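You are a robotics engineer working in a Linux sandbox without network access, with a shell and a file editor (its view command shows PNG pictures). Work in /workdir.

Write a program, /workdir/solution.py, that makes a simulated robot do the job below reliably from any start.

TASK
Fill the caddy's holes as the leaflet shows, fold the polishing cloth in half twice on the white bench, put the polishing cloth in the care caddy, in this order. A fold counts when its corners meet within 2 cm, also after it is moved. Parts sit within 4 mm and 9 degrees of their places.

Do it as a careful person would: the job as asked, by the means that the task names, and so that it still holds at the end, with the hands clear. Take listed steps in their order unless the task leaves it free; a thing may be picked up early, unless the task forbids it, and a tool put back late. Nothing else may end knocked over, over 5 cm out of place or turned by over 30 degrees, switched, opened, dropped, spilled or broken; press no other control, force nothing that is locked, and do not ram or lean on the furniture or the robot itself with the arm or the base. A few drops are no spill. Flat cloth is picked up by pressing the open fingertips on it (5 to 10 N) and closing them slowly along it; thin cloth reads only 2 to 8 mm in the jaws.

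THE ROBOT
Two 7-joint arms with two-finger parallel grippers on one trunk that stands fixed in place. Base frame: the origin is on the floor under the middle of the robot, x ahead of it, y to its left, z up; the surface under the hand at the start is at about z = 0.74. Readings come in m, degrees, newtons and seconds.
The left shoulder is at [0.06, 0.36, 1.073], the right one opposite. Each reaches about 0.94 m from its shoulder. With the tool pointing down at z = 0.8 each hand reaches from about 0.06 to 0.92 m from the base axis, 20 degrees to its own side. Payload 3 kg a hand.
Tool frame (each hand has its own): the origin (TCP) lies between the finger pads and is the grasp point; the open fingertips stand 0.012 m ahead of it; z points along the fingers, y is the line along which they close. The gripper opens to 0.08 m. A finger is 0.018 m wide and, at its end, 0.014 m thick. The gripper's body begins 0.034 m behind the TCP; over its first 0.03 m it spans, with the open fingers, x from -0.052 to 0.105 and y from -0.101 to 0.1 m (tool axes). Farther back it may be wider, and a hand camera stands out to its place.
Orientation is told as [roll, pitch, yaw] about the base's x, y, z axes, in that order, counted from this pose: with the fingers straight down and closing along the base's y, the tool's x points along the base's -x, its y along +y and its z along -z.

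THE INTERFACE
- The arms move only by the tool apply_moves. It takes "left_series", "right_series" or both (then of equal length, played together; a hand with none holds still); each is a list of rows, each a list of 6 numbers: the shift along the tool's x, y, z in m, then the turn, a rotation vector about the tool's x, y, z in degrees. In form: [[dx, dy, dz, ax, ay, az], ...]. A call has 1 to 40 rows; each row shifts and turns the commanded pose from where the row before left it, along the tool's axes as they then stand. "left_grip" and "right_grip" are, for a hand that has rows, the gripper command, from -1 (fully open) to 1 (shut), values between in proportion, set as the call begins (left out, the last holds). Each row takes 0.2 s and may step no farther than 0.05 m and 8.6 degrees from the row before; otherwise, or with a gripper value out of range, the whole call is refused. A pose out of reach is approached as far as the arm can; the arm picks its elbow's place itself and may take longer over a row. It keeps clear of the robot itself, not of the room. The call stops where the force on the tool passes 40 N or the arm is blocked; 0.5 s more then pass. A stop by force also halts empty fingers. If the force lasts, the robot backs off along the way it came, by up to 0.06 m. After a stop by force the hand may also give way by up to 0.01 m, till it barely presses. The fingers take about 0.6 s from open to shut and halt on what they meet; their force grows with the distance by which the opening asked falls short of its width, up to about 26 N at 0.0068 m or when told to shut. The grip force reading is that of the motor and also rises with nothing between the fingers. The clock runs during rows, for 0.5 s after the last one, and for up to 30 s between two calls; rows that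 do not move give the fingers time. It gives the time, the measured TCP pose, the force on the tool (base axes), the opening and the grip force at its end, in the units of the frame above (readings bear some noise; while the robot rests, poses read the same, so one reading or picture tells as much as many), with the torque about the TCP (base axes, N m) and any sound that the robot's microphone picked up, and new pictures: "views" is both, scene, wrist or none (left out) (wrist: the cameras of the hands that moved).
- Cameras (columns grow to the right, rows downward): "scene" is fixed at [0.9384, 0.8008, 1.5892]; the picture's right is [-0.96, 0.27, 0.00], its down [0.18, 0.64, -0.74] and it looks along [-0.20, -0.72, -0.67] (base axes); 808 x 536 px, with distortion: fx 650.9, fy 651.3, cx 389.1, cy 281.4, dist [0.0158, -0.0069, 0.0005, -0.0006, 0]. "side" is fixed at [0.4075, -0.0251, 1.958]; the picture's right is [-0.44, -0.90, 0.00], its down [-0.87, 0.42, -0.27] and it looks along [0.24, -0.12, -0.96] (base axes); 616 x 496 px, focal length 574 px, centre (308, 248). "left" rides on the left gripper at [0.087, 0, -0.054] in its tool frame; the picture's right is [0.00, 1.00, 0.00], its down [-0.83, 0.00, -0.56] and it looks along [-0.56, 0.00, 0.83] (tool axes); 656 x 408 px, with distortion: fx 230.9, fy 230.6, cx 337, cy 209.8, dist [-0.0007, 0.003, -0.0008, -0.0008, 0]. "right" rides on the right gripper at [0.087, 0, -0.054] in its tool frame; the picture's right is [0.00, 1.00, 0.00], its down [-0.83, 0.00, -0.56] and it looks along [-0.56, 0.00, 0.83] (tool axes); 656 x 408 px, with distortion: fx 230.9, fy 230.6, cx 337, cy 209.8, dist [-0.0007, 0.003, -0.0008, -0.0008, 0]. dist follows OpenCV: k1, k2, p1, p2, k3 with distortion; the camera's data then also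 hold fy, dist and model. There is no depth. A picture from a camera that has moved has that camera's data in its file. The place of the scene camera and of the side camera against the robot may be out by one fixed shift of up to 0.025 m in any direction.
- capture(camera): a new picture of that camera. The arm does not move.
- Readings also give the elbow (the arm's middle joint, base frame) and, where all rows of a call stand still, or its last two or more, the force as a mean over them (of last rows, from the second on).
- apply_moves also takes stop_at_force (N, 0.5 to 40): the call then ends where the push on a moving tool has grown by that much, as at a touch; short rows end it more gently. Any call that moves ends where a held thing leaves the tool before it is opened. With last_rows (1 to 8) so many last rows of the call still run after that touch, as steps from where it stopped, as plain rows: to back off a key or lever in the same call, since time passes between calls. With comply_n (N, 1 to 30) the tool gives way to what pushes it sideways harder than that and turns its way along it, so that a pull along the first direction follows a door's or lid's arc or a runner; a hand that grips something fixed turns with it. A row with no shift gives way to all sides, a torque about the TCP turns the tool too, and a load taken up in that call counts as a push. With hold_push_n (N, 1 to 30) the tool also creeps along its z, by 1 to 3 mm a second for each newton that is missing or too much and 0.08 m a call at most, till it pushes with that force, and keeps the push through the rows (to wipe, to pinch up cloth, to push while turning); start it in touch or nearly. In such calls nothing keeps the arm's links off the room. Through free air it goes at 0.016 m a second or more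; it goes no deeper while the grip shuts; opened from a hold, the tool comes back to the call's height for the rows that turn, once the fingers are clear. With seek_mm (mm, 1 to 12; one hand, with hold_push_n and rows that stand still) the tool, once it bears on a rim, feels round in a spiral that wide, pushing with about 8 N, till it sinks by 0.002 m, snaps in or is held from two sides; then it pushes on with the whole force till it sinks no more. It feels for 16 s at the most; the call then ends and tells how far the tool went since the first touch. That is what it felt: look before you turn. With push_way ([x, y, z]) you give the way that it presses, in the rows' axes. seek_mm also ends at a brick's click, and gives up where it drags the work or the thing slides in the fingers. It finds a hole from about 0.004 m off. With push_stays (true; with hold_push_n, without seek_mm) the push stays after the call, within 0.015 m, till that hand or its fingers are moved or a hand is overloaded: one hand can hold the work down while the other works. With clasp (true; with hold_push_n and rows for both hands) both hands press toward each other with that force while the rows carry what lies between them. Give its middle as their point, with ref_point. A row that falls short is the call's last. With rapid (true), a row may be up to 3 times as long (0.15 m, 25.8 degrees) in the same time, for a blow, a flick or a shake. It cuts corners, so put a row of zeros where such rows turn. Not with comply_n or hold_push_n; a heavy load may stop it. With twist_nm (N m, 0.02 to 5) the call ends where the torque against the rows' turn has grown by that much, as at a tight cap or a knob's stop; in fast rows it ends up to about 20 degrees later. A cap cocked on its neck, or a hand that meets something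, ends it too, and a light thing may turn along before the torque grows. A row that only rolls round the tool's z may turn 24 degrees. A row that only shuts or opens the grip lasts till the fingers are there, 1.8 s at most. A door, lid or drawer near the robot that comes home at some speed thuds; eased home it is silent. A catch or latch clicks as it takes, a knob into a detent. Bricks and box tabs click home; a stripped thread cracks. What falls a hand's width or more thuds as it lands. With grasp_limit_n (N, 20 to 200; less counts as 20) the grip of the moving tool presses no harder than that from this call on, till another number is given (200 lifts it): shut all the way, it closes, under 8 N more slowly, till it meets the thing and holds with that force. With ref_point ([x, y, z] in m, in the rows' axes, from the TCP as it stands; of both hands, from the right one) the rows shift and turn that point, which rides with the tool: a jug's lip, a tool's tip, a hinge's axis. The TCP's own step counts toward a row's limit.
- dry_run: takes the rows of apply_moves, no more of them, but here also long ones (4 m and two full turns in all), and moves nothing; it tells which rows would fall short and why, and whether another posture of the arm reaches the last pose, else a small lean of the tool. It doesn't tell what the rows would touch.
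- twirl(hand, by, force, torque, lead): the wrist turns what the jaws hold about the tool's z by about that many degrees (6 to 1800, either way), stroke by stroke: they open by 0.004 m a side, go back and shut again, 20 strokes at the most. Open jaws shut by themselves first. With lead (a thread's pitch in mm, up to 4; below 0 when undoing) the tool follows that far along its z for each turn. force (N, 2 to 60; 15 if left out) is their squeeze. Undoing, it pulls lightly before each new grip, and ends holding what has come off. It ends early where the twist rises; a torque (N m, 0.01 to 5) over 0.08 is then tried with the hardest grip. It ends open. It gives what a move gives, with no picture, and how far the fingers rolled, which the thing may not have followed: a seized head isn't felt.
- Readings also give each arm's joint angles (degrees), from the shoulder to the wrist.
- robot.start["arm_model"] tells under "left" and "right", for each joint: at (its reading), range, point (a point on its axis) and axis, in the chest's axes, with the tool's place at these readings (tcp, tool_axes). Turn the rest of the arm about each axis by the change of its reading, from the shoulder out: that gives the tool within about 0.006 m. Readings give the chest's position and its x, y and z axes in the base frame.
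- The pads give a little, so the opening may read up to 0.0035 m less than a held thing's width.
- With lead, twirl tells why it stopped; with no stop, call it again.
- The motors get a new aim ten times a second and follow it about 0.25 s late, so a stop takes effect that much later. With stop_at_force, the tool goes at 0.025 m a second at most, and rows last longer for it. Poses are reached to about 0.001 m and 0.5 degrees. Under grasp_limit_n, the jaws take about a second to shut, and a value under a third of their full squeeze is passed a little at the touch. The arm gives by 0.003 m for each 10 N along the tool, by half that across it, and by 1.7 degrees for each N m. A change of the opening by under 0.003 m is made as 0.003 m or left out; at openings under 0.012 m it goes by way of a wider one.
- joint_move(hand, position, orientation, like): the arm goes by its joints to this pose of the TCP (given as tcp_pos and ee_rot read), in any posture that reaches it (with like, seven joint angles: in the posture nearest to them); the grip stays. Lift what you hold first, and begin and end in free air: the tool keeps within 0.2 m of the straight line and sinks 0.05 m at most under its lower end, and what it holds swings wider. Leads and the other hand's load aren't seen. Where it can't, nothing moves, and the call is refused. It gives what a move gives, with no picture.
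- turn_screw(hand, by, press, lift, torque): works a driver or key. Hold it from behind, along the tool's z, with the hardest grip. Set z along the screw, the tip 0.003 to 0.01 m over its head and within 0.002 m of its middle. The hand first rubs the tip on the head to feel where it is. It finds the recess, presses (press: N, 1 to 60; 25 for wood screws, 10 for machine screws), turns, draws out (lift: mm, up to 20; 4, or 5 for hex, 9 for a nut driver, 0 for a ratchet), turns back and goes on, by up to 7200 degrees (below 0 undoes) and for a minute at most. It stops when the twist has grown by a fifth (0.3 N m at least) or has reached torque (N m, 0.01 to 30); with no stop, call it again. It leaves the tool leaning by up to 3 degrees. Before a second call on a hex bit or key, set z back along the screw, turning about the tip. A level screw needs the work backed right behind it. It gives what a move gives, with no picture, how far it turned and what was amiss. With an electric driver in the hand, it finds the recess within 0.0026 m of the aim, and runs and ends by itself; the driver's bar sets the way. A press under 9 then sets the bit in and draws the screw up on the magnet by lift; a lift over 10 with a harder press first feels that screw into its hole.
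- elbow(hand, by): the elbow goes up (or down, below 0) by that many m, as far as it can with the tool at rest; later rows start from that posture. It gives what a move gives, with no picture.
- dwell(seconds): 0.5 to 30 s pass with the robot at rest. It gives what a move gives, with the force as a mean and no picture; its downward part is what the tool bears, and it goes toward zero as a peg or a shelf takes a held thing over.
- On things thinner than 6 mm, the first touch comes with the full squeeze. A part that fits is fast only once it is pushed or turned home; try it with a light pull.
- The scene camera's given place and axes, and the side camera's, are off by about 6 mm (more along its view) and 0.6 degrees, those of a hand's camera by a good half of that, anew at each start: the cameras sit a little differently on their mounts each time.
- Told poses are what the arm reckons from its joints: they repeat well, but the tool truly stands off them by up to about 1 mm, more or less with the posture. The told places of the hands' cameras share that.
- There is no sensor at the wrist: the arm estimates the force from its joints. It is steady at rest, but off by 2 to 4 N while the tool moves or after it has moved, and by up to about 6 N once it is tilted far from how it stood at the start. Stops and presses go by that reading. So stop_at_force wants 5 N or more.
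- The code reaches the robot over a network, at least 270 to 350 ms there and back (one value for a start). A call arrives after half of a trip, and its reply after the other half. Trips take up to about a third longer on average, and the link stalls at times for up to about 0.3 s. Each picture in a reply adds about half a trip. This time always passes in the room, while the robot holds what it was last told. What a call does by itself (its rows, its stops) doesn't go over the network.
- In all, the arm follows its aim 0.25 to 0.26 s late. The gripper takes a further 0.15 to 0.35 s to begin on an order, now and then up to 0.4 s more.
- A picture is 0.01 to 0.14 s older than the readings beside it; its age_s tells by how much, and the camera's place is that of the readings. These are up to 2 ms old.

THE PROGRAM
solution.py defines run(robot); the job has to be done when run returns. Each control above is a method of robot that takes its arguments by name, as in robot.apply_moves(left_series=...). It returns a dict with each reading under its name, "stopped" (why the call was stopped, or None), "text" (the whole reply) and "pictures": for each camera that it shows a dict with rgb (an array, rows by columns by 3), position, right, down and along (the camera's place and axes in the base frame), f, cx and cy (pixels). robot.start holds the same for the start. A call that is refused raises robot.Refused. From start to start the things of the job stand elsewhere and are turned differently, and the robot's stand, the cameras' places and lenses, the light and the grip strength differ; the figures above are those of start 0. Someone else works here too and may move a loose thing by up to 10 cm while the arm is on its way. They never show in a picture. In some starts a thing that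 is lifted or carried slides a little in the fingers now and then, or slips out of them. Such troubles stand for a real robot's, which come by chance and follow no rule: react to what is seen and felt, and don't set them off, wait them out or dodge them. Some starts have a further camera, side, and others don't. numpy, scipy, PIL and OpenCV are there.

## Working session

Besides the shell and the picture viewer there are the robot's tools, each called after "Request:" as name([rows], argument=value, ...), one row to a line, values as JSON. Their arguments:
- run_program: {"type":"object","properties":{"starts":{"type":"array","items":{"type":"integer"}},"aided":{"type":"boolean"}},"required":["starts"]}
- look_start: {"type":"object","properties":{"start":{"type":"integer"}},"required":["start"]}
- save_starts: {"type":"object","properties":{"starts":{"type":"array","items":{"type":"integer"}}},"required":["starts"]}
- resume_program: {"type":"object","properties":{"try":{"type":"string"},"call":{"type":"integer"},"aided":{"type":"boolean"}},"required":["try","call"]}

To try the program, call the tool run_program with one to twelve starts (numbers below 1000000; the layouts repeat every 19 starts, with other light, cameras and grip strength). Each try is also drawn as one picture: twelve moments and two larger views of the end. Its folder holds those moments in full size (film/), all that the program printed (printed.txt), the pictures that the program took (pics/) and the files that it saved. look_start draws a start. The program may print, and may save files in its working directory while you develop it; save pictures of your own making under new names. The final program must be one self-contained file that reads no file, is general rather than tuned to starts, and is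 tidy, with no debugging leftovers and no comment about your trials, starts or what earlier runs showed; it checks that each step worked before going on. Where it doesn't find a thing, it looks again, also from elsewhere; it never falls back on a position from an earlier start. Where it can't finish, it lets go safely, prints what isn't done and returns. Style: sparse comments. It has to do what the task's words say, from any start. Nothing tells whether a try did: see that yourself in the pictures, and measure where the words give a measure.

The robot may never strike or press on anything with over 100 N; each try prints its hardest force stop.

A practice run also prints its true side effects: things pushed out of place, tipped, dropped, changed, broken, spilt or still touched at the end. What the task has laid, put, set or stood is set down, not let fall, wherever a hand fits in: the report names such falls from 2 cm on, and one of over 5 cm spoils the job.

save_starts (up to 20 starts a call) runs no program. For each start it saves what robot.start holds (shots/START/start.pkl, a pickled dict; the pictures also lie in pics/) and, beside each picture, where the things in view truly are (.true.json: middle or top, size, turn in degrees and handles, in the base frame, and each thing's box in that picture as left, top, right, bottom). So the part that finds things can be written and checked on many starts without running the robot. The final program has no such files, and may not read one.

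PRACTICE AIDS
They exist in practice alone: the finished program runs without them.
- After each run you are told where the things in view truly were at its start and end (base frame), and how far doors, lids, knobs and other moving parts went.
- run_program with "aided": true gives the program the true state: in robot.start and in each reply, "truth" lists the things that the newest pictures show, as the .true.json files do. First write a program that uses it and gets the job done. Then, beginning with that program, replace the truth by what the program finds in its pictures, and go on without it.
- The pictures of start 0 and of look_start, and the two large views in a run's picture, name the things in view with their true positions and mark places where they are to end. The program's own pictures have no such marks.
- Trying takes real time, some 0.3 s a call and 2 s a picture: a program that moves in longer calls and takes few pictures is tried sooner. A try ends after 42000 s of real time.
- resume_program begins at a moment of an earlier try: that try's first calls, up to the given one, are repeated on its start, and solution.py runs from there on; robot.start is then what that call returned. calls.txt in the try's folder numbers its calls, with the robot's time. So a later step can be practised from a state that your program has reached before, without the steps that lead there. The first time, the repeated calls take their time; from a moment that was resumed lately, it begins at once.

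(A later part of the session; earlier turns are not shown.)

Request:
run_program(starts=[1,20,39,58,77,96,6,25,44,63,82,101], aided=true)

```text
start 1: the program ran to its end; ended at 101 s after 40 calls; force stops 0; side effects: none; picture: runs/022_start1/film.png
truly, at the start (base frame, m): care caddy middle [0.578, -0.296, 0.758], turned -93.0 degrees; polish bottle middle [0.764, -0.227, 0.798], turned 81.0 degrees; oil bottle middle [0.773, -0.066, 0.791], turned -161.0 degrees; yellow wax crayon middle [0.415, -0.097, 0.776], turned 7.0 degrees; touch-up marker middle [0.584, -0.1, 0.794], turned -78.0 degrees; red wax crayon middle [0.666, -0.023, 0.776], turned 59.0 degrees; stencil brush middle [0.666, -0.082, 0.797], turned -78.0 degrees; polishing cloth middle [0.609, 0.206, 0.74], its own corners [[0.468, 0.377, 0.741], [0.439, 0.076, 0.741], [0.741, 0.042, 0.741], [0.769, 0.342, 0.741]], 100% lying open; white bench top [0.71, -0.015, 0.74], turned -90.0 degrees; care caddy top [0.548, -0.294, 0.746], turned -93.0 degrees; marker holder middle [0.604, -0.096, 0.75], turned -78.0 degrees; care kit leaflet middle [0.934, -0.02, 0.873], turned -94.0 degrees
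truly, at the end (base frame, m): care caddy middle [0.578, -0.296, 0.758], turned -93.0 degrees; polish bottle middle [0.764, -0.227, 0.798], turned 81.0 degrees; oil bottle middle [0.773, -0.066, 0.791], turned -161.0 degrees; yellow wax crayon middle [0.415, -0.097, 0.776], turned 7.0 degrees; touch-up marker middle [0.584, -0.1, 0.794], turned -78.0 degrees; red wax crayon middle [0.666, -0.023, 0.776], turned 59.0 degrees; stencil brush middle [0.666, -0.082, 0.797], turned -78.0 degrees; polishing cloth middle [0.499, 0.166, 0.741], its own corners [[0.627, 0.283, 0.741], [0.339, 0.188, 0.742], [0.334, 0.185, 0.738], [0.621, 0.273, 0.741]], 52% lying open; white bench top [0.71, -0.015, 0.74], turned -90.0 degrees; care caddy top [0.548, -0.294, 0.746], turned -93.0 degrees; marker holder middle [0.604, -0.096, 0.75], turned -78.0 degrees; leg foot middle [0.75, 0.62, 0.773], turned -90.0 degrees; leg foot middle [0.84, 0.62, 0.773], turned -90.0 degrees; leg foot middle [0.75, 0.71, 0.773], turned -90.0 degrees; foot holder middle [0.795, 0.665, 0.751], turned -90.0 degrees; leg foot middle [0.84, 0.71, 0.773], turned -90.0 degrees

start 20: the program ran to its end; ended at 195 s after 75 calls; force stops 0; side effects: none; picture: runs/022_start20/film.png
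truly, at the start (base frame, m): care caddy middle [0.578, -0.296, 0.758], turned -93.0 degrees; polish bottle middle [0.764, -0.227, 0.798], turned 81.0 degrees; oil bottle middle [0.773, -0.066, 0.791], turned -161.0 degrees; yellow wax crayon middle [0.415, -0.097, 0.776], turned 7.0 degrees; touch-up marker middle [0.584, -0.1, 0.794], turned -78.0 degrees; red wax crayon middle [0.666, -0.023, 0.776], turned 59.0 degrees; stencil brush middle [0.666, -0.082, 0.797], turned -78.0 degrees; polishing cloth middle [0.609, 0.206, 0.74], its own corners [[0.468, 0.377, 0.741], [0.439, 0.076, 0.741], [0.741, 0.042, 0.741], [0.769, 0.342, 0.741]], 100% lying open; white bench top [0.71, -0.015, 0.74], turned -90.0 degrees; care caddy top [0.548, -0.294, 0.746], turned -93.0 degrees; marker holder middle [0.604, -0.096, 0.75], turned -78.0 degrees
truly, at the end (base frame, m): care caddy middle [0.578, -0.296, 0.758], turned -93.0 degrees; polish bottle middle [0.764, -0.227, 0.798], turned 81.0 degrees; oil bottle middle [0.773, -0.066, 0.791], turned -161.0 degrees; yellow wax crayon middle [0.415, -0.097, 0.776], turned 7.0 degrees; touch-up marker middle [0.584, -0.1, 0.794], turned -78.0 degrees; red wax crayon middle [0.666, -0.023, 0.776], turned 59.0 degrees; stencil brush middle [0.666, -0.082, 0.797], turned -78.0 degrees; polishing cloth middle [0.563, -0.298, 0.759], its own corners [[0.636, -0.342, 0.747], [0.634, -0.219, 0.747], [0.609, -0.212, 0.755], [0.619, -0.287, 0.747]], 20% lying open; white bench top [0.71, -0.015, 0.74], turned -90.0 degrees; care caddy top [0.548, -0.294, 0.746], turned -93.0 degrees; marker holder middle [0.604, -0.096, 0.75], turned -78.0 degrees

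start 39: the program ran to its end; ended at 129 s after 55 calls; force stops 0; side effects: none; picture: runs/022_start39/film.png
truly, at the start (base frame, m): care caddy middle [0.578, -0.296, 0.758], turned -93.0 degrees; polish bottle middle [0.764, -0.227, 0.798], turned 81.0 degrees; oil bottle middle [0.773, -0.066, 0.791], turned -161.0 degrees; yellow wax crayon middle [0.415, -0.097, 0.776], turned 7.0 degrees; touch-up marker middle [0.584, -0.1, 0.794], turned -78.0 degrees; red wax crayon middle [0.666, -0.023, 0.776], turned 59.0 degrees; stencil brush middle [0.666, -0.082, 0.797], turned -78.0 degrees; polishing cloth middle [0.609, 0.206, 0.74], its own corners [[0.468, 0.377, 0.741], [0.439, 0.076, 0.741], [0.741, 0.042, 0.741], [0.769, 0.342, 0.741]], 100% lying open; white bench top [0.71, -0.015, 0.74], turned -90.0 degrees; care caddy top [0.548, -0.294, 0.746], turned -93.0 degrees; marker holder middle [0.604, -0.096, 0.75], turned -78.0 degrees; care kit leaflet middle [0.934, -0.02, 0.873], turned -94.0 degrees
truly, at the end (base frame, m): care caddy middle [0.578, -0.296, 0.758], turned -93.0 degrees; polish bottle middle [0.764, -0.227, 0.798], turned 81.0 degrees; oil bottle middle [0.773, -0.066, 0.791], turned -161.0 degrees; yellow wax crayon middle [0.415, -0.097, 0.776], turned 7.0 degrees; touch-up marker middle [0.584, -0.1, 0.794], turned -78.0 degrees; red wax crayon middle [0.666, -0.023, 0.776], turned 59.0 degrees; stencil brush middle [0.666, -0.082, 0.797], turned -78.0 degrees; polishing cloth middle [0.591, 0.226, 0.747], its own corners [[0.646, 0.314, 0.741], [0.633, 0.289, 0.78], [0.627, 0.288, 0.78], [0.643, 0.304, 0.741]], 24% lying open; white bench top [0.71, -0.015, 0.74], turned -90.0 degrees; care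 caddy top [0.548, -0.294, 0.746], turned -93.0 degrees; marker holder middle [0.604, -0.096, 0.75], turned -78.0 degrees; leg foot middle [0.75, 0.62, 0.773], turned -90.0 degrees; care kit leaflet middle [0.934, -0.02, 0.873], turned -94.0 degrees

start 58: the program ran to its end; ended at 141 s after 53 calls; force stops 0; side effects: none; picture: runs/022_start58/film.png
truly, at the start (base frame, m): care caddy middle [0.578, -0.296, 0.758], turned -93.0 degrees; polish bottle middle [0.764, -0.227, 0.798], turned 81.0 degrees; oil bottle middle [0.773, -0.066, 0.791], turned -161.0 degrees; yellow wax crayon middle [0.415, -0.097, 0.776], turned 7.0 degrees; touch-up marker middle [0.584, -0.1, 0.794], turned -78.0 degrees; red wax crayon middle [0.666, -0.023, 0.776], turned 59.0 degrees; stencil brush middle [0.666, -0.082, 0.797], turned -78.0 degrees; polishing cloth middle [0.609, 0.206, 0.74], its own corners [[0.468, 0.377, 0.741], [0.439, 0.076, 0.741], [0.741, 0.042, 0.741], [0.769, 0.342, 0.741]], 100% lying open; white bench top [0.71, -0.015, 0.74], turned -90.0 degrees; care caddy top [0.548, -0.294, 0.746], turned -93.0 degrees; marker holder middle [0.604, -0.096, 0.75], turned -78.0 degrees
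truly, at the end (base frame, m): care caddy middle [0.578, -0.296, 0.758], turned -93.0 degrees; polish bottle middle [0.764, -0.227, 0.798], turned 81.0 degrees; oil bottle middle [0.773, -0.066, 0.791], turned -161.0 degrees; yellow wax crayon middle [0.415, -0.097, 0.776], turned 7.0 degrees; touch-up marker middle [0.584, -0.1, 0.794], turned -78.0 degrees; red wax crayon middle [0.666, -0.023, 0.776], turned 59.0 degrees; stencil brush middle [0.666, -0.082, 0.797], turned -78.0 degrees; polishing cloth middle [0.402, 0.109, 0.743], its own corners [[0.333, 0.181, 0.716], [0.345, 0.195, 0.737], [0.346, 0.149, 0.755], [0.341, 0.178, 0.725]], 25% lying open; white bench top [0.71, -0.015, 0.74], turned -90.0 degrees; care caddy top [0.548, -0.294, 0.746], turned -93.0 degrees; marker holder middle [0.604, -0.096, 0.75], turned -78.0 degrees; leg foot middle [0.75, 0.62, 0.773], turned -90.0 degrees

start 77: the program ran to its end; ended at 118 s after 47 calls; force stops 0; side effects: none; picture: runs/022_start77/film.png
truly, at the start (base frame, m): care caddy middle [0.578, -0.296, 0.758], turned -93.0 degrees; polish bottle middle [0.764, -0.227, 0.798], turned 81.0 degrees; oil bottle middle [0.773, -0.066, 0.791], turned -161.0 degrees; yellow wax crayon middle [0.415, -0.097, 0.776], turned 7.0 degrees; touch-up marker middle [0.584, -0.1, 0.794], turned -78.0 degrees; red wax crayon middle [0.666, -0.023, 0.776], turned 59.0 degrees; stencil brush middle [0.666, -0.082, 0.797], turned -78.0 degrees; polishing cloth middle [0.609, 0.206, 0.74], its own corners [[0.468, 0.377, 0.741], [0.439, 0.076, 0.741], [0.741, 0.042, 0.741], [0.769, 0.342, 0.741]], 100% lying open; white bench top [0.71, -0.015, 0.74], turned -90.0 degrees; care caddy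 top [0.548, -0.294, 0.746], turned -93.0 degrees; marker holder middle [0.604, -0.096, 0.75], turned -78.0 degrees; care kit leaflet middle [0.934, -0.02, 0.873], turned -94.0 degrees
truly, at the end (base frame, m): care caddy middle [0.578, -0.296, 0.758], turned -93.0 degrees; polish bottle middle [0.764, -0.227, 0.798], turned 81.0 degrees; oil bottle middle [0.773, -0.066, 0.791], turned -161.0 degrees; yellow wax crayon middle [0.415, -0.097, 0.776], turned 7.0 degrees; touch-up marker middle [0.584, -0.1, 0.794], turned -78.0 degrees; red wax crayon middle [0.666, -0.023, 0.776], turned 59.0 degrees; stencil brush middle [0.666, -0.082, 0.797], turned -78.0 degrees; polishing cloth middle [0.589, 0.195, 0.746], its own corners [[0.606, 0.302, 0.741], [0.639, 0.276, 0.741], [0.618, 0.266, 0.77], [0.61, 0.29, 0.741]], 26% lying open; white bench top [0.71, -0.015, 0.74], turned -90.0 degrees; care caddy top [0.548, -0.294, 0.746], turned -93.0 degrees; marker holder middle [0.604, -0.096, 0.75], turned -78.0 degrees; leg foot middle [0.75, 0.62, 0.773], turned -90.0 degrees; care kit leaflet middle [0.934, -0.02, 0.873], turned -94.0 degrees; leg foot middle [0.75, 0.71, 0.773], turned -90.0 degrees

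start 96: the program ran to its end; ended at 111 s after 47 calls; force stops 0; side effects: none; picture: runs/022_start96/film.png
truly, at the start (base frame, m): care caddy middle [0.578, -0.295, 0.758], turned -93.0 degrees; polish bottle middle [0.764, -0.227, 0.798], turned 81.0 degrees; oil bottle middle [0.773, -0.065, 0.791], turned -161.0 degrees; yellow wax crayon middle [0.415, -0.097, 0.776], turned 7.0 degrees; touch-up marker middle [0.584, -0.1, 0.794], turned -78.0 degrees; red wax crayon middle [0.666, -0.023, 0.776], turned 59.0 degrees; stencil brush middle [0.666, -0.082, 0.797], turned -78.0 degrees; polishing cloth middle [0.609, 0.206, 0.74], its own corners [[0.468, 0.377, 0.741], [0.439, 0.077, 0.741], [0.741, 0.042, 0.741], [0.769, 0.342, 0.741]], 100% lying open; white bench top [0.71, -0.015, 0.74], turned -90.0 degrees; care caddy top [0.548, -0.294, 0.746], turned -93.0 degrees; marker holder middle [0.604, -0.096, 0.75], turned -78.0 degrees; care kit leaflet middle [0.934, -0.019, 0.873], turned -94.0 degrees
truly, at the end (base frame, m): care caddy middle [0.578, -0.295, 0.758], turned -93.0 degrees; polish bottle middle [0.764, -0.227, 0.798], turned 81.0 degrees; oil bottle middle [0.773, -0.065, 0.791], turned -161.0 degrees; yellow wax crayon middle [0.415, -0.097, 0.776], turned 7.0 degrees; touch-up marker middle [0.584, -0.1, 0.794], turned -78.0 degrees; red wax crayon middle [0.666, -0.023, 0.776], turned 59.0 degrees; stencil brush middle [0.666, -0.082, 0.797], turned -78.0 degrees; polishing cloth middle [0.541, 0.193, 0.745], its own corners [[0.589, 0.295, 0.741], [0.602, 0.266, 0.741], [0.596, 0.243, 0.758], [0.589, 0.282, 0.741]], 27% lying open; white bench top [0.71, -0.015, 0.74], turned -90.0 degrees;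 care caddy top [0.548, -0.294, 0.746], turned -93.0 degrees; marker holder middle [0.604, -0.096, 0.75], turned -78.0 degrees; leg foot middle [0.75, 0.62, 0.773], turned -90.0 degrees; care kit leaflet middle [0.934, -0.019, 0.873], turned -94.0 degrees; leg foot middle [0.84, 0.62, 0.773], turned -90.0 degrees

start 6: the program ran to its end; ended at 191 s after 76 calls; force stops 0; side effects: none; picture: runs/022_start6/film.png
truly, at the start (base frame, m): care caddy middle [0.621, -0.385, 0.758], turned -177.0 degrees; polish bottle middle [0.683, -0.169, 0.798], turned 58.0 degrees; oil bottle middle [0.779, -0.141, 0.791], turned 28.0 degrees; yellow wax crayon middle [0.446, -0.258, 0.776], turned -115.0 degrees; touch-up marker middle [0.495, -0.168, 0.794], turned -100.0 degrees; red wax crayon middle [0.795, -0.281, 0.776], turned 128.0 degrees; stencil brush middle [0.578, -0.182, 0.797], turned -100.0 degrees; polishing cloth middle [0.634, 0.094, 0.74], its own corners [[0.47, 0.243, 0.741], [0.485, -0.059, 0.741], [0.789, -0.049, 0.741], [0.773, 0.252, 0.741]], 100% lying open; white bench top [0.76, -0.115, 0.74], turned -90.0 degrees; care caddy top [0.62, -0.356, 0.746], turned -177.0 degrees; marker holder middle [0.516, -0.171, 0.75], turned -100.0 degrees
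truly, at the end (base frame, m): care caddy middle [0.621, -0.385, 0.758], turned -177.0 degrees; polish bottle middle [0.683, -0.169, 0.798], turned 58.0 degrees; oil bottle middle [0.779, -0.141, 0.791], turned 28.0 degrees; yellow wax crayon middle [0.446, -0.258, 0.776], turned -115.0 degrees; touch-up marker middle [0.495, -0.168, 0.794], turned -100.0 degrees; red wax crayon middle [0.795, -0.281, 0.776], turned 128.0 degrees; stencil brush middle [0.578, -0.182, 0.797], turned -100.0 degrees; polishing cloth middle [0.594, -0.353, 0.761], its own corners [[0.569, -0.398, 0.747], [0.724, -0.42, 0.747], [0.707, -0.422, 0.752], [0.586, -0.332, 0.746]], 27% lying open; white bench top [0.76, -0.115, 0.74], turned -90.0 degrees; care caddy top [0.62, -0.356, 0.746], turned -177.0 degrees; marker holder middle [0.516, -0.171, 0.75], turned -100.0 degrees; leg foot middle [0.8, 0.52, 0.773], turned -90.0 degrees; care kit leaflet middle [0.968, -0.104, 0.873], turned -94.0 degrees

start 25: the program ran to its end; ended at 146 s after 53 calls; force stops 0; side effects: none; picture: runs/022_start25/film.png
truly, at the start (base frame, m): care caddy middle [0.621, -0.385, 0.758], turned -177.0 degrees; polish bottle middle [0.683, -0.169, 0.798], turned 58.0 degrees; oil bottle middle [0.779, -0.141, 0.791], turned 28.0 degrees; yellow wax crayon middle [0.446, -0.258, 0.776], turned -115.0 degrees; touch-up marker middle [0.495, -0.168, 0.794], turned -100.0 degrees; red wax crayon middle [0.795, -0.281, 0.776], turned 128.0 degrees; stencil brush middle [0.578, -0.182, 0.797], turned -100.0 degrees; polishing cloth middle [0.634, 0.094, 0.74], its own corners [[0.47, 0.243, 0.741], [0.485, -0.059, 0.741], [0.789, -0.049, 0.741], [0.773, 0.252, 0.741]],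 100% lying open; white bench top [0.76, -0.115, 0.74], turned -90.0 degrees; care caddy top [0.62, -0.356, 0.746], turned -177.0 degrees; marker holder middle [0.516, -0.171, 0.75], turned -100.0 degrees; care kit leaflet middle [0.968, -0.104, 0.873], turned -94.0 degrees
truly, at the end (base frame, m): care caddy middle [0.621, -0.385, 0.758], turned -177.0 degrees; polish bottle middle [0.683, -0.169, 0.798], turned 58.0 degrees; oil bottle middle [0.779, -0.141, 0.791], turned 28.0 degrees; yellow wax crayon middle [0.446, -0.258, 0.776], turned -115.0 degrees; touch-up marker middle [0.495, -0.168, 0.794], turned -100.0 degrees; red wax crayon middle [0.795, -0.281, 0.776], turned 128.0 degrees; stencil brush middle [0.578, -0.182, 0.797], turned -100.0 degrees; polishing cloth middle [0.445, 0.021, 0.742], its own corners [[0.384, 0.106, 0.717], [0.394, 0.101, 0.743], [0.381, 0.084, 0.758], [0.392, 0.105, 0.726]], 26% lying open; white bench top [0.76, -0.115, 0.74], turned -90.0 degrees; care caddy top [0.62, -0.356, 0.746], turned -177.0 degrees; marker holder middle [0.516, -0.171, 0.75], turned -100.0 degrees; leg foot middle [0.8, 0.52, 0.773], turned -90.0 degrees; leg foot middle [0.8, 0.61, 0.773], turned -90.0 degrees; leg tube middle [0.75, 0.692, 0.784], turned -90.0 degrees

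start 44: the program ran to its end; ended at 123 s after 47 calls; force stops 0; side effects: none; picture: runs/022_start44/film.png
truly, at the start (base frame, m): care caddy middle [0.621, -0.385, 0.758], turned -177.0 degrees; polish bottle middle [0.683, -0.168, 0.798], turned 58.0 degrees; oil bottle middle [0.779, -0.141, 0.791], turned 28.0 degrees; yellow wax crayon middle [0.446, -0.258, 0.776], turned -115.0 degrees; touch-up marker middle [0.495, -0.168, 0.794], turned -100.0 degrees; red wax crayon middle [0.795, -0.281, 0.776], turned 128.0 degrees; stencil brush middle [0.578, -0.182, 0.797], turned -100.0 degrees; polishing cloth middle [0.634, 0.094, 0.74], its own corners [[0.47, 0.243, 0.741], [0.485, -0.059, 0.741], [0.789, -0.049, 0.741], [0.773, 0.252, 0.741]], 100% lying open; white bench top [0.76, -0.115, 0.74], turned -90.0 degrees; care caddy top [0.62, -0.356, 0.746], turned -177.0 degrees; marker holder middle [0.516, -0.171, 0.75], turned -100.0 degrees
truly, at the end (base frame, m): care caddy middle [0.621, -0.385, 0.758], turned -177.0 degrees; polish bottle middle [0.683, -0.168, 0.798], turned 58.0 degrees; oil bottle middle [0.779, -0.141, 0.791], turned 28.0 degrees; yellow wax crayon middle [0.446, -0.258, 0.776], turned -115.0 degrees; touch-up marker middle [0.495, -0.168, 0.794], turned -100.0 degrees; red wax crayon middle [0.795, -0.281, 0.776], turned 128.0 degrees; stencil brush middle [0.578, -0.182, 0.797], turned -100.0 degrees; polishing cloth middle [0.631, 0.153, 0.748], its own corners [[0.683, 0.245, 0.741], [0.699, 0.199, 0.748], [0.687, 0.224, 0.76], [0.692, 0.232, 0.741]], 26% lying open; white bench top [0.76, -0.115, 0.74], turned -90.0 degrees; care caddy top [0.62, -0.356, 0.746], turned -177.0 degrees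; marker holder middle [0.516, -0.171, 0.75], turned -100.0 degrees; care kit leaflet middle [0.968, -0.104, 0.873], turned -94.0 degrees; leg foot middle [0.8, 0.52, 0.773], turned -90.0 degrees; leg tube middle [0.75, 0.692, 0.784], turned -90.0 degrees

start 63: the program ran to its end; ended at 136 s after 53 calls; force stops 0; side effects: none; picture: runs/022_start63/film.png
truly, at the start (base frame, m): care caddy middle [0.621, -0.385, 0.758], turned -177.0 degrees; polish bottle middle [0.683, -0.168, 0.798], turned 58.0 degrees; oil bottle middle [0.779, -0.141, 0.791], turned 28.0 degrees; yellow wax crayon middle [0.446, -0.258, 0.776], turned -115.0 degrees; touch-up marker middle [0.495, -0.168, 0.794], turned -100.0 degrees; red wax crayon middle [0.795, -0.281, 0.776], turned 128.0 degrees; stencil brush middle [0.578, -0.182, 0.797], turned -100.0 degrees; polishing cloth middle [0.634, 0.094, 0.74], its own corners [[0.47, 0.243, 0.741], [0.485, -0.059, 0.741], [0.789, -0.049, 0.741], [0.773, 0.252, 0.741]], 100% lying open; white bench top [0.76, -0.115, 0.74], turned -90.0 degrees; care caddy top [0.62, -0.356, 0.746], turned -177.0 degrees; marker holder middle [0.516, -0.171, 0.75], turned -100.0 degrees
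truly, at the end (base frame, m): care caddy middle [0.621, -0.385, 0.758], turned -177.0 degrees; polish bottle middle [0.683, -0.168, 0.798], turned 58.0 degrees; oil bottle middle [0.779, -0.141, 0.791], turned 28.0 degrees; yellow wax crayon middle [0.446, -0.258, 0.776], turned -115.0 degrees; touch-up marker middle [0.495, -0.168, 0.794], turned -100.0 degrees; red wax crayon middle [0.795, -0.281, 0.776], turned 128.0 degrees; stencil brush middle [0.578, -0.182, 0.797], turned -100.0 degrees; polishing cloth middle [0.449, 0.025, 0.743], its own corners [[0.376, 0.097, 0.714], [0.397, 0.107, 0.737], [0.398, 0.097, 0.757], [0.394, 0.092, 0.712]], 26% lying open; white bench top [0.76, -0.115, 0.74], turned -90.0 degrees; care caddy top [0.62, -0.356, 0.746], turned -177.0 degrees; marker holder middle [0.516, -0.171, 0.75], turned -100.0 degrees

start 82: the program ran to its end; ended at 188 s after 76 calls; force stops 0; side effects: none; picture: runs/022_start82/film.png
truly, at the start (base frame, m): care caddy middle [0.621, -0.385, 0.758], turned -177.0 degrees; polish bottle middle [0.683, -0.169, 0.798], turned 58.0 degrees; oil bottle middle [0.779, -0.141, 0.791], turned 28.0 degrees; yellow wax crayon middle [0.446, -0.258, 0.776], turned -115.0 degrees; touch-up marker middle [0.495, -0.168, 0.794], turned -100.0 degrees; red wax crayon middle [0.795, -0.281, 0.776], turned 128.0 degrees; stencil brush middle [0.578, -0.182, 0.797], turned -100.0 degrees; polishing cloth middle [0.634, 0.094, 0.74], its own corners [[0.47, 0.243, 0.741], [0.485, -0.059, 0.741], [0.789, -0.049, 0.741], [0.773, 0.252, 0.741]], 100% lying open; white bench top [0.76, -0.115, 0.74], turned -90.0 degrees; care caddy top [0.62, -0.356, 0.746], turned -177.0 degrees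; marker holder middle [0.516, -0.171, 0.75], turned -100.0 degrees
truly, at the end (base frame, m): care caddy middle [0.621, -0.385, 0.758], turned -177.0 degrees; polish bottle middle [0.683, -0.169, 0.798], turned 58.0 degrees; oil bottle middle [0.779, -0.141, 0.791], turned 28.0 degrees; yellow wax crayon middle [0.446, -0.258, 0.776], turned -115.0 degrees; touch-up marker middle [0.495, -0.168, 0.794], turned -100.0 degrees; red wax crayon middle [0.795, -0.281, 0.776], turned 128.0 degrees; stencil brush middle [0.578, -0.182, 0.797], turned -100.0 degrees; polishing cloth middle [0.629, -0.37, 0.759], its own corners [[0.702, -0.423, 0.762], [0.673, -0.422, 0.775], [0.678, -0.418, 0.773], [0.69, -0.422, 0.757]], 15% lying open; white bench top [0.76, -0.115, 0.74], turned -90.0 degrees; care caddy top [0.62, -0.356, 0.746], turned -177.0 degrees; marker holder middle [0.516, -0.171, 0.75], turned -100.0 degrees; leg foot middle [0.8, 0.52, 0.773], turned -90.0 degrees; care kit leaflet middle [0.968, -0.104, 0.873], turned -94.0 degrees; leg foot middle [0.8, 0.61, 0.773], turned -90.0 degrees; leg tube middle [0.75, 0.692, 0.784], turned -90.0 degrees

start 101: the program ran to its end; ended at 198 s after 76 calls; force stops 0; side effects: none; picture: runs/022_start101/film.png
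truly, at the start (base frame, m): care caddy middle [0.621, -0.385, 0.758], turned -177.0 degrees; polish bottle middle [0.683, -0.168, 0.798], turned 58.0 degrees; oil bottle middle [0.779, -0.141, 0.791], turned 28.0 degrees; yellow wax crayon middle [0.446, -0.258, 0.776], turned -115.0 degrees; touch-up marker middle [0.495, -0.168, 0.794], turned -100.0 degrees; red wax crayon middle [0.795, -0.281, 0.776], turned 128.0 degrees; stencil brush middle [0.578, -0.182, 0.797], turned -100.0 degrees; polishing cloth middle [0.634, 0.094, 0.74], its own corners [[0.47, 0.243, 0.741], [0.485, -0.059, 0.741], [0.789, -0.049, 0.741], [0.773, 0.252, 0.741]], 100% lying open; white bench top [0.76, -0.115, 0.74], turned -90.0 degrees; care caddy top [0.62, -0.356, 0.746], turned -177.0 degrees; marker holder middle [0.516, -0.171, 0.75], turned -100.0 degrees
truly, at the end (base frame, m): care caddy middle [0.621, -0.385, 0.758], turned -177.0 degrees; polish bottle middle [0.683, -0.168, 0.798], turned 58.0 degrees; oil bottle middle [0.779, -0.141, 0.791], turned 28.0 degrees; yellow wax crayon middle [0.446, -0.258, 0.776], turned -115.0 degrees; touch-up marker middle [0.495, -0.168, 0.794], turned -100.0 degrees; red wax crayon middle [0.795, -0.281, 0.776], turned 128.0 degrees; stencil brush middle [0.578, -0.182, 0.797], turned -100.0 degrees; polishing cloth middle [0.641, -0.379, 0.752], its own corners [[0.737, -0.423, 0.749], [0.724, -0.418, 0.754], [0.717, -0.415, 0.755], [0.724, -0.418, 0.747]], 24% lying open; white bench top [0.76, -0.115, 0.74], turned -90.0 degrees; care caddy top [0.62, -0.356, 0.746], turned -177.0 degrees; marker holder middle [0.516, -0.171, 0.75], turned -100.0 degrees; leg foot middle [0.8, 0.52, 0.773], turned -90.0 degrees; care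 kit leaflet middle [0.968, -0.104, 0.873], turned -94.0 degrees; leg tube middle [0.75, 0.692, 0.784], turned -90.0 degrees
```

```bash
cd /workdir; for s in 1 6 20 25 39 44 58 63 77 82 96 101; do echo "= $s"; grep -h -e '^#' -e '^!!' -e '^{' -e Error runs/022_start$s/log.txt | grep -v -e flat -e '## up' -e pressed | cut -c1-150 | sed 's/, /,/g'; done
```

```text
= 1
{}
# held [2.0,2.0]
## fold1 [[10,8,0],[-292,10,0],[-300,0,-3],[0,0,0]] 0.756 0.53 D 310
## over [20,24] [0,-3]
# held [0.0]
# held [0.0]
= 6
{}
# held [1.9,1.9]
## fold1 [[8,9,0],[-295,10,1],[-300,2,-2],[0,0,0]] 0.755 0.53 D 308
## over [19,21] [1,-2]
# held [0.0]
# held [1.6]
# scooped 2.0 [18,24,17,144,-115,28,71]
## tips [[-12,-5,22],[-11,0,19]] 17
## far [275,-4,0]
## laid [[3,10,1],[-29,-16,33],[-30,-10,32],[0,0,0]] 0.774 0.25 D 53
## fold2 [[4,11,0],[11,-20,0],[8,-17,11],[0,0,0]] 0.776 0.25 D 33
## turned [[4,12,0],[11,-22,0],[6,-20,17],[0,0,0]] 0.777 0.25 D 36
## dragged [[5,14,-35],[12,-1,-7],[11,8,-3],[0,0,-31]] 0.777 0.23 D 33
## at [11,-3,-19]
# scooped 3.3 [35,33,16,126,-92,30,42]
## tips [[-24,39,-42],[-19,38,-9],[-21,37,9],[-11,33,-40]]
## hung [[2,32,117],[33,40,315],[41,37,336],[0,0,109]] 1.08 0.13 D 234
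## down [[65,-21,6],[89,120,25],[95,86,46],[0,0,5]] 0.809 0.24 D 151
## moved [[65,-20,6],[95,133,6],[96,116,11],[0,0,5]] 0.806 0.27 D 164
## centre [-4,-26,15]
= 20
{'sw': 0,'diag': 45,'off': 0.025,'rho': 25}
# held [2.2,1.9]
## fold1 [[9,10,0],[-294,12,1],[-298,6,-1],[0,0,0]] 0.755 0.53 D 307
## over [17,19] [1,-1]
# held [1.0]
# held [6.1]
# scooped 2.2 [22,18,5,153,-132,19,84]
## tips [[-11,-10,24],[-10,-6,20]] 17
## far [277,-5,0]
## laid [[2,14,0],[-32,-13,34],[-33,-9,31],[0,0,0]] 0.775 0.25 D 55
## fold2 [[3,14,0],[19,-22,0],[0,-21,7],[0,0,0]] 0.771 0.27 D 39
## turned [[4,13,0],[21,-21,0],[0,-20,4],[0,0,0]] 0.775 0.27 D 38
## dragged [[6,15,-37],[23,4,-6],[2,6,-2],[0,0,-31]] 0.774 0.24 D 37
## at [13,1,-19]
# scooped 3.2 [55,37,6,117,-65,28,28]
## tips [[-18,24,-48],[-5,33,20],[-11,18,23],[-15,15,-42]]
## hung [[46,38,99],[35,6,329],[41,-9,334],[0,0,72]] 1.079 0.12 D 265
## down [[19,-53,6],[9,42,34],[-9,45,40],[0,0,6]] 0.811 0.18 D 107
## moved [[20,-54,6],[11,69,6],[-14,74,14],[0,0,6]] 0.804 0.2 D 133
## centre [15,-3,13]
= 25
{'sw': 0,'diag': 45,'off': 0.025,'rho': 25}
# held [1.9,1.9]
## fold1 [[10,9,0],[-293,11,0],[-299,2,-2],[0,0,0]] 0.756 0.54 D 310
## over [19,22] [0,-2]
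# held [8.9]
# scooped 2.2 [16,24,16,143,-112,22,66]
## tips [[-7,0,17],[-7,3,16]] 18
!! short lift stopped in row 5 (right hand): the held thing left the tool; the comma ['[-50,-16,-73]','[-65,-21,-77]'] [0,18]
## far [288,-3,0]
## laid [[1,15,6],[-33,-8,28],[-34,-4,28],[0,0,1]] 0.776 0.27 D 46
## fold2 [[0,14,0],[-6,-6,9],[-18,-4,23],[0,0,0]] 0.776 0.27 D 34
## turned [[1,14,0],[-10,-8,17],[-25,-2,27],[0,0,0]] 0.768 0.27 D 41
## dragged [[1,8,-24],[-4,-2,2],[-21,11,17],[0,0,-15]] 0.764 0.26 D 47
## at [4,0,-5]
= 39
{'al': 22,'pin': 0.03,'lat': 0.135,'land': -15,'bias': 0.0005,'more': 10,'F': 9}
# held [1.8,1.8]
## fold1 [[10,9,0],[-293,8,0],[-298,1,-1],[0,0,0]] 0.755 0.53 D 309
## over [19,21] [0,-1]
# held [0.0]
# held [1.5]
# scooped 2.1 [20,17,11,156,-126,27,85]
## tips [[-10,3,18],[-11,4,18]] 17
## far [273,-5,0]
## laid [[6,9,0],[-24,-6,30],[-25,-5,31],[0,0,0]] 0.772 0.23 D 45
## fold2 [[7,8,0],[-15,-10,39],[-21,-9,39],[0,0,0]] 0.78 0.24 D 51
= 44
{'al': 22,'pin': 0.03,'lat': 0.135,'land': -15,'bias': 0.0005,'more': 10,'F': 9}
# held [1.9,1.9]
## fold1 [[9,8,0],[-295,9,0],[-301,2,-1],[0,0,0]] 0.755 0.53 D 310
## over [19,22] [0,-1]
# held [1.9]
# scooped 1.9 [36,23,-1,143,-112,23,75]
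## tips [[-13,-14,27],[-13,0,22]] 16
## far [267,1,0]
## laid [[-6,14,1],[-21,-21,35],[-27,-6,35],[0,0,0]] 0.783 0.25 D 51
## fold2 [[-3,15,0],[-6,-33,7],[-8,-6,19],[0,0,0]] 0.784 0.26 D 49
= 58
{'al': 15,'v': 0.025,'W': 0.046,'pin': 0.03,'diag': 45,'sw': 0,'land': 15,'ln': 3,'off': 0.06}
# held [2.0,1.9]
## fold1 [[10,9,0],[-293,11,0],[-300,2,-2],[0,0,0]] 0.756 0.53 D 309
## over [17,21] [0,-2]
# held [2.6]
# scooped 2.2 [-10,21,38,157,-124,34,70]
## tips [[-17,4,26],[-2,-9,2]] 16
## far [267,6,0]
## laid [[2,13,0],[-36,-7,39],[-28,-17,14],[0,0,0]] 0.78 0.25 D 58
## fold2 [[2,14,0],[16,-6,3],[-23,-12,15],[0,0,0]] 0.772 0.26 D 41
## turned [[3,14,0],[16,-8,4],[-32,-14,19],[0,0,0]] 0.774 0.25 D 51
## dragged [[3,8,-25],[17,-4,-4],[-29,-5,14],[0,0,-16]] 0.773 0.25 D 52
## at [7,2,-8]
= 63
{'al': 15,'v': 0.025,'W': 0.046,'pin': 0.03,'diag': 45,'sw': 0,'land': 15,'ln': 3,'off': 0.06}
# held [2.1,2.1]
## fold1 [[8,9,0],[-296,10,1],[-300,6,-1],[0,0,0]] 0.755 0.53 D 307
## over [15,18] [1,-1]
# held [8.3]
# scooped 2.1 [28,23,7,144,-112,24,67]
## tips [[-10,-5,19],[-11,-1,19]] 14
## far [276,-2,0]
## laid [[3,12,0],[-28,-15,29],[-28,-12,30],[0,0,0]] 0.771 0.26 D 50
## fold2 [[3,12,0],[14,-21,0],[3,-26,20],[0,0,0]] 0.782 0.27 D 42
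## turned [[3,12,0],[14,-20,0],[4,-27,18],[0,0,0]] 0.785 0.26 D 43
## dragged [[5,18,-27],[15,-3,-4],[5,-4,16],[0,0,-29]] 0.784 0.26 D 48
## at [7,-1,-11]
= 77
{'bias': 0.0025,'lat': 0.125,'u': -0.009,'F': 4,'off': 0.03,'v4': 0.03}
# held [2.1,2.0]
## fold1 [[9,10,0],[-294,10,1],[-298,4,-2],[0,0,0]] 0.756 0.53 D 308
## over [19,21] [1,-2]
# held [4.3]
# scooped 2.0 [12,17,17,156,-130,28,83]
## tips [[-10,-13,18],[-11,-6,19]] 20
## far [279,2,0]
## laid [[0,13,0],[-26,-28,28],[-26,-24,28],[0,0,0]] 0.769 0.25 D 56
## fold2 [[0,13,0],[23,-22,0],[0,-25,29],[0,0,0]] 0.773 0.26 D 48
= 82
{'bias': 0.0025,'lat': 0.125,'u': -0.009,'F': 4,'off': 0.03,'v4': 0.03}
# held [2.1,2.0]
## fold1 [[10,8,0],[-293,11,0],[-297,4,-2],[0,0,0]] 0.756 0.53 D 307
## over [19,21] [0,-2]
# held [0.0]
# held [2.0]
# scooped 3.6 [32,23,3,143,-116,23,75]
## tips [[-8,-6,10],[-5,-2,7]] 21
## far [264,6,0]
## laid [[2,12,0],[-36,-11,20],[-36,-6,17],[0,0,0]] 0.772 0.25 D 49
## fold2 [[2,13,0],[0,-14,15],[0,-7,17],[0,0,0]] 0.775 0.26 D 31
## turned [[6,11,0],[-4,-13,15],[-6,-1,19],[0,0,0]] 0.778 0.27 D 30
## dragged [[6,11,-2],[-4,-13,16],[-3,-2,18],[0,0,-1]] 0.778 0.26 D 32
## at [27,19,8]
# scooped 3.4 [37,36,16,122,-88,32,40]
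## tips [[-8,35,8],[10,29,5],[5,24,15],[-2,28,-2]]
## hung [[3,5,323],[17,2,301],[14,3,314],[0,0,310]] 1.065 0.11 D 26
## down [[-3,-2,32],[-4,-12,27],[-14,-9,32],[0,0,20]] 0.786 0.14 D 20
## moved [[2,12,21],[-1,-17,34],[-5,-12,32],[0,0,16]] 0.784 0.15 D 32
## centre [14,8,13]
= 96
{'al': 20,'v': 0.032,'rho': 25,'ln': 10,'diag': 20,'more': 15,'v4': 0.032,'off': 0.03}
# held [1.8,1.8]
## fold1 [[10,7,0],[-293,9,1],[-297,1,-2],[0,0,0]] 0.755 0.53 D 307
## over [21,22] [1,-2]
# held [2.1]
# scooped 1.8 [24,17,4,154,-141,19,96]
## tips [[-12,-16,24],[-18,-9,22]] 20
## far [272,1,0]
## laid [[4,12,0],[-22,-24,32],[-30,-22,34],[0,0,0]] 0.775 0.26 D 59
!! short loose  ['[-3,-2,0]','[-7,-2,-1]'] [0,0]
!! short iron  ['[-23,-7,0]','[-36,-12,-2]'] [0,1]
## fold2 [[4,12,0],[7,-19,0],[-7,-39,17],[0,0,0]] 0.772 0.27 D 55
= 101
{'al': 20,'v': 0.032,'rho': 25,'ln': 10,'diag': 20,'more': 15,'v4': 0.032,'off': 0.03}
# held [1.9,1.9]
## fold1 [[10,8,0],[-292,11,-2],[-299,0,-4],[0,0,0]] 0.756 0.53 D 309
## over [24,27] [-2,-4]
# held [0.0]
# held [2.9]
# scooped 2.3 [30,24,3,142,-122,16,79]
## tips [[-10,5,23],[-11,-3,21]] 24
## far [281,4,0]
## laid [[7,12,0],[-35,-2,32],[-35,-9,31],[0,0,0]] 0.773 0.27 D 56
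## fold2 [[6,13,0],[-3,1,1],[-6,-7,3],[0,0,0]] 0.763 0.27 D 24
## turned [[6,13,0],[-4,2,2],[-8,-5,4],[0,0,0]] 0.765 0.28 D 23
## dragged [[4,6,-29],[-3,6,-12],[-7,2,-5],[0,0,-20]] 0.765 0.27 D 27
## at [4,-1,-17]
# scooped 5.3 [34,34,16,124,-82,27,33]
## tips [[-21,30,20],[-14,21,35],[-11,21,31],[-5,20,-10]]
## hung [[-3,10,335],[7,0,346],[8,1,341],[0,0,303]] 1.087 0.09 D 44
## down [[15,-2,41],[0,-12,54],[-1,-14,49],[0,0,11]] 0.795 0.21 D 45
## moved [[6,13,8],[0,0,13],[-3,-7,14],[0,0,6]] 0.778 0.24 D 22
## centre [24,20,6]
```

```bash
cd /workdir; ls; ls src dev; wc -l src/*; ls runs | tail -20
```

```text
__pycache__
dev
pics
runs
shots
solution.py
src
start0
v
dev:
base.py
build.sh
cl.py
cl2.py
col.py
data.py
dbg.py
e10.py
e11.py
e12.py
e13.py
e14.py
e15.py
e16.py
e17.py
e2.py
e3.py
e4.py
e5.py
e6.py
e7.py
e8.py
e9.py
edge.py
fake.py
geo.py
kin.py
lay.py
mont.py
ov.py
p1.py
p2.py
prof.py
rep.sh
sh2.py
show.py
t1.py
v1.py
v10.py
v2.py
v3.py
v4.py
v5.py
v6.py
v7.py
v8.py
v9.py
wave.py
z_parts.py

src:
a_head.py
b1_view.py
b2_parts.py
c_arms.py
d_bench.py
e_fill.py
   81 src/a_head.py
  164 src/b1_view.py
  211 src/b2_parts.py
  106 src/c_arms.py
  145 src/d_bench.py
  219 src/e_fill.py
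  926 total
020_start203
020_start204
020_start205
020_start206
020_start207
020_start208
021_start209
021_start225
022_start1
022_start101
022_start20
022_start25
022_start39
022_start44
022_start58
022_start6
022_start63
022_start77
022_start82
022_start96
```

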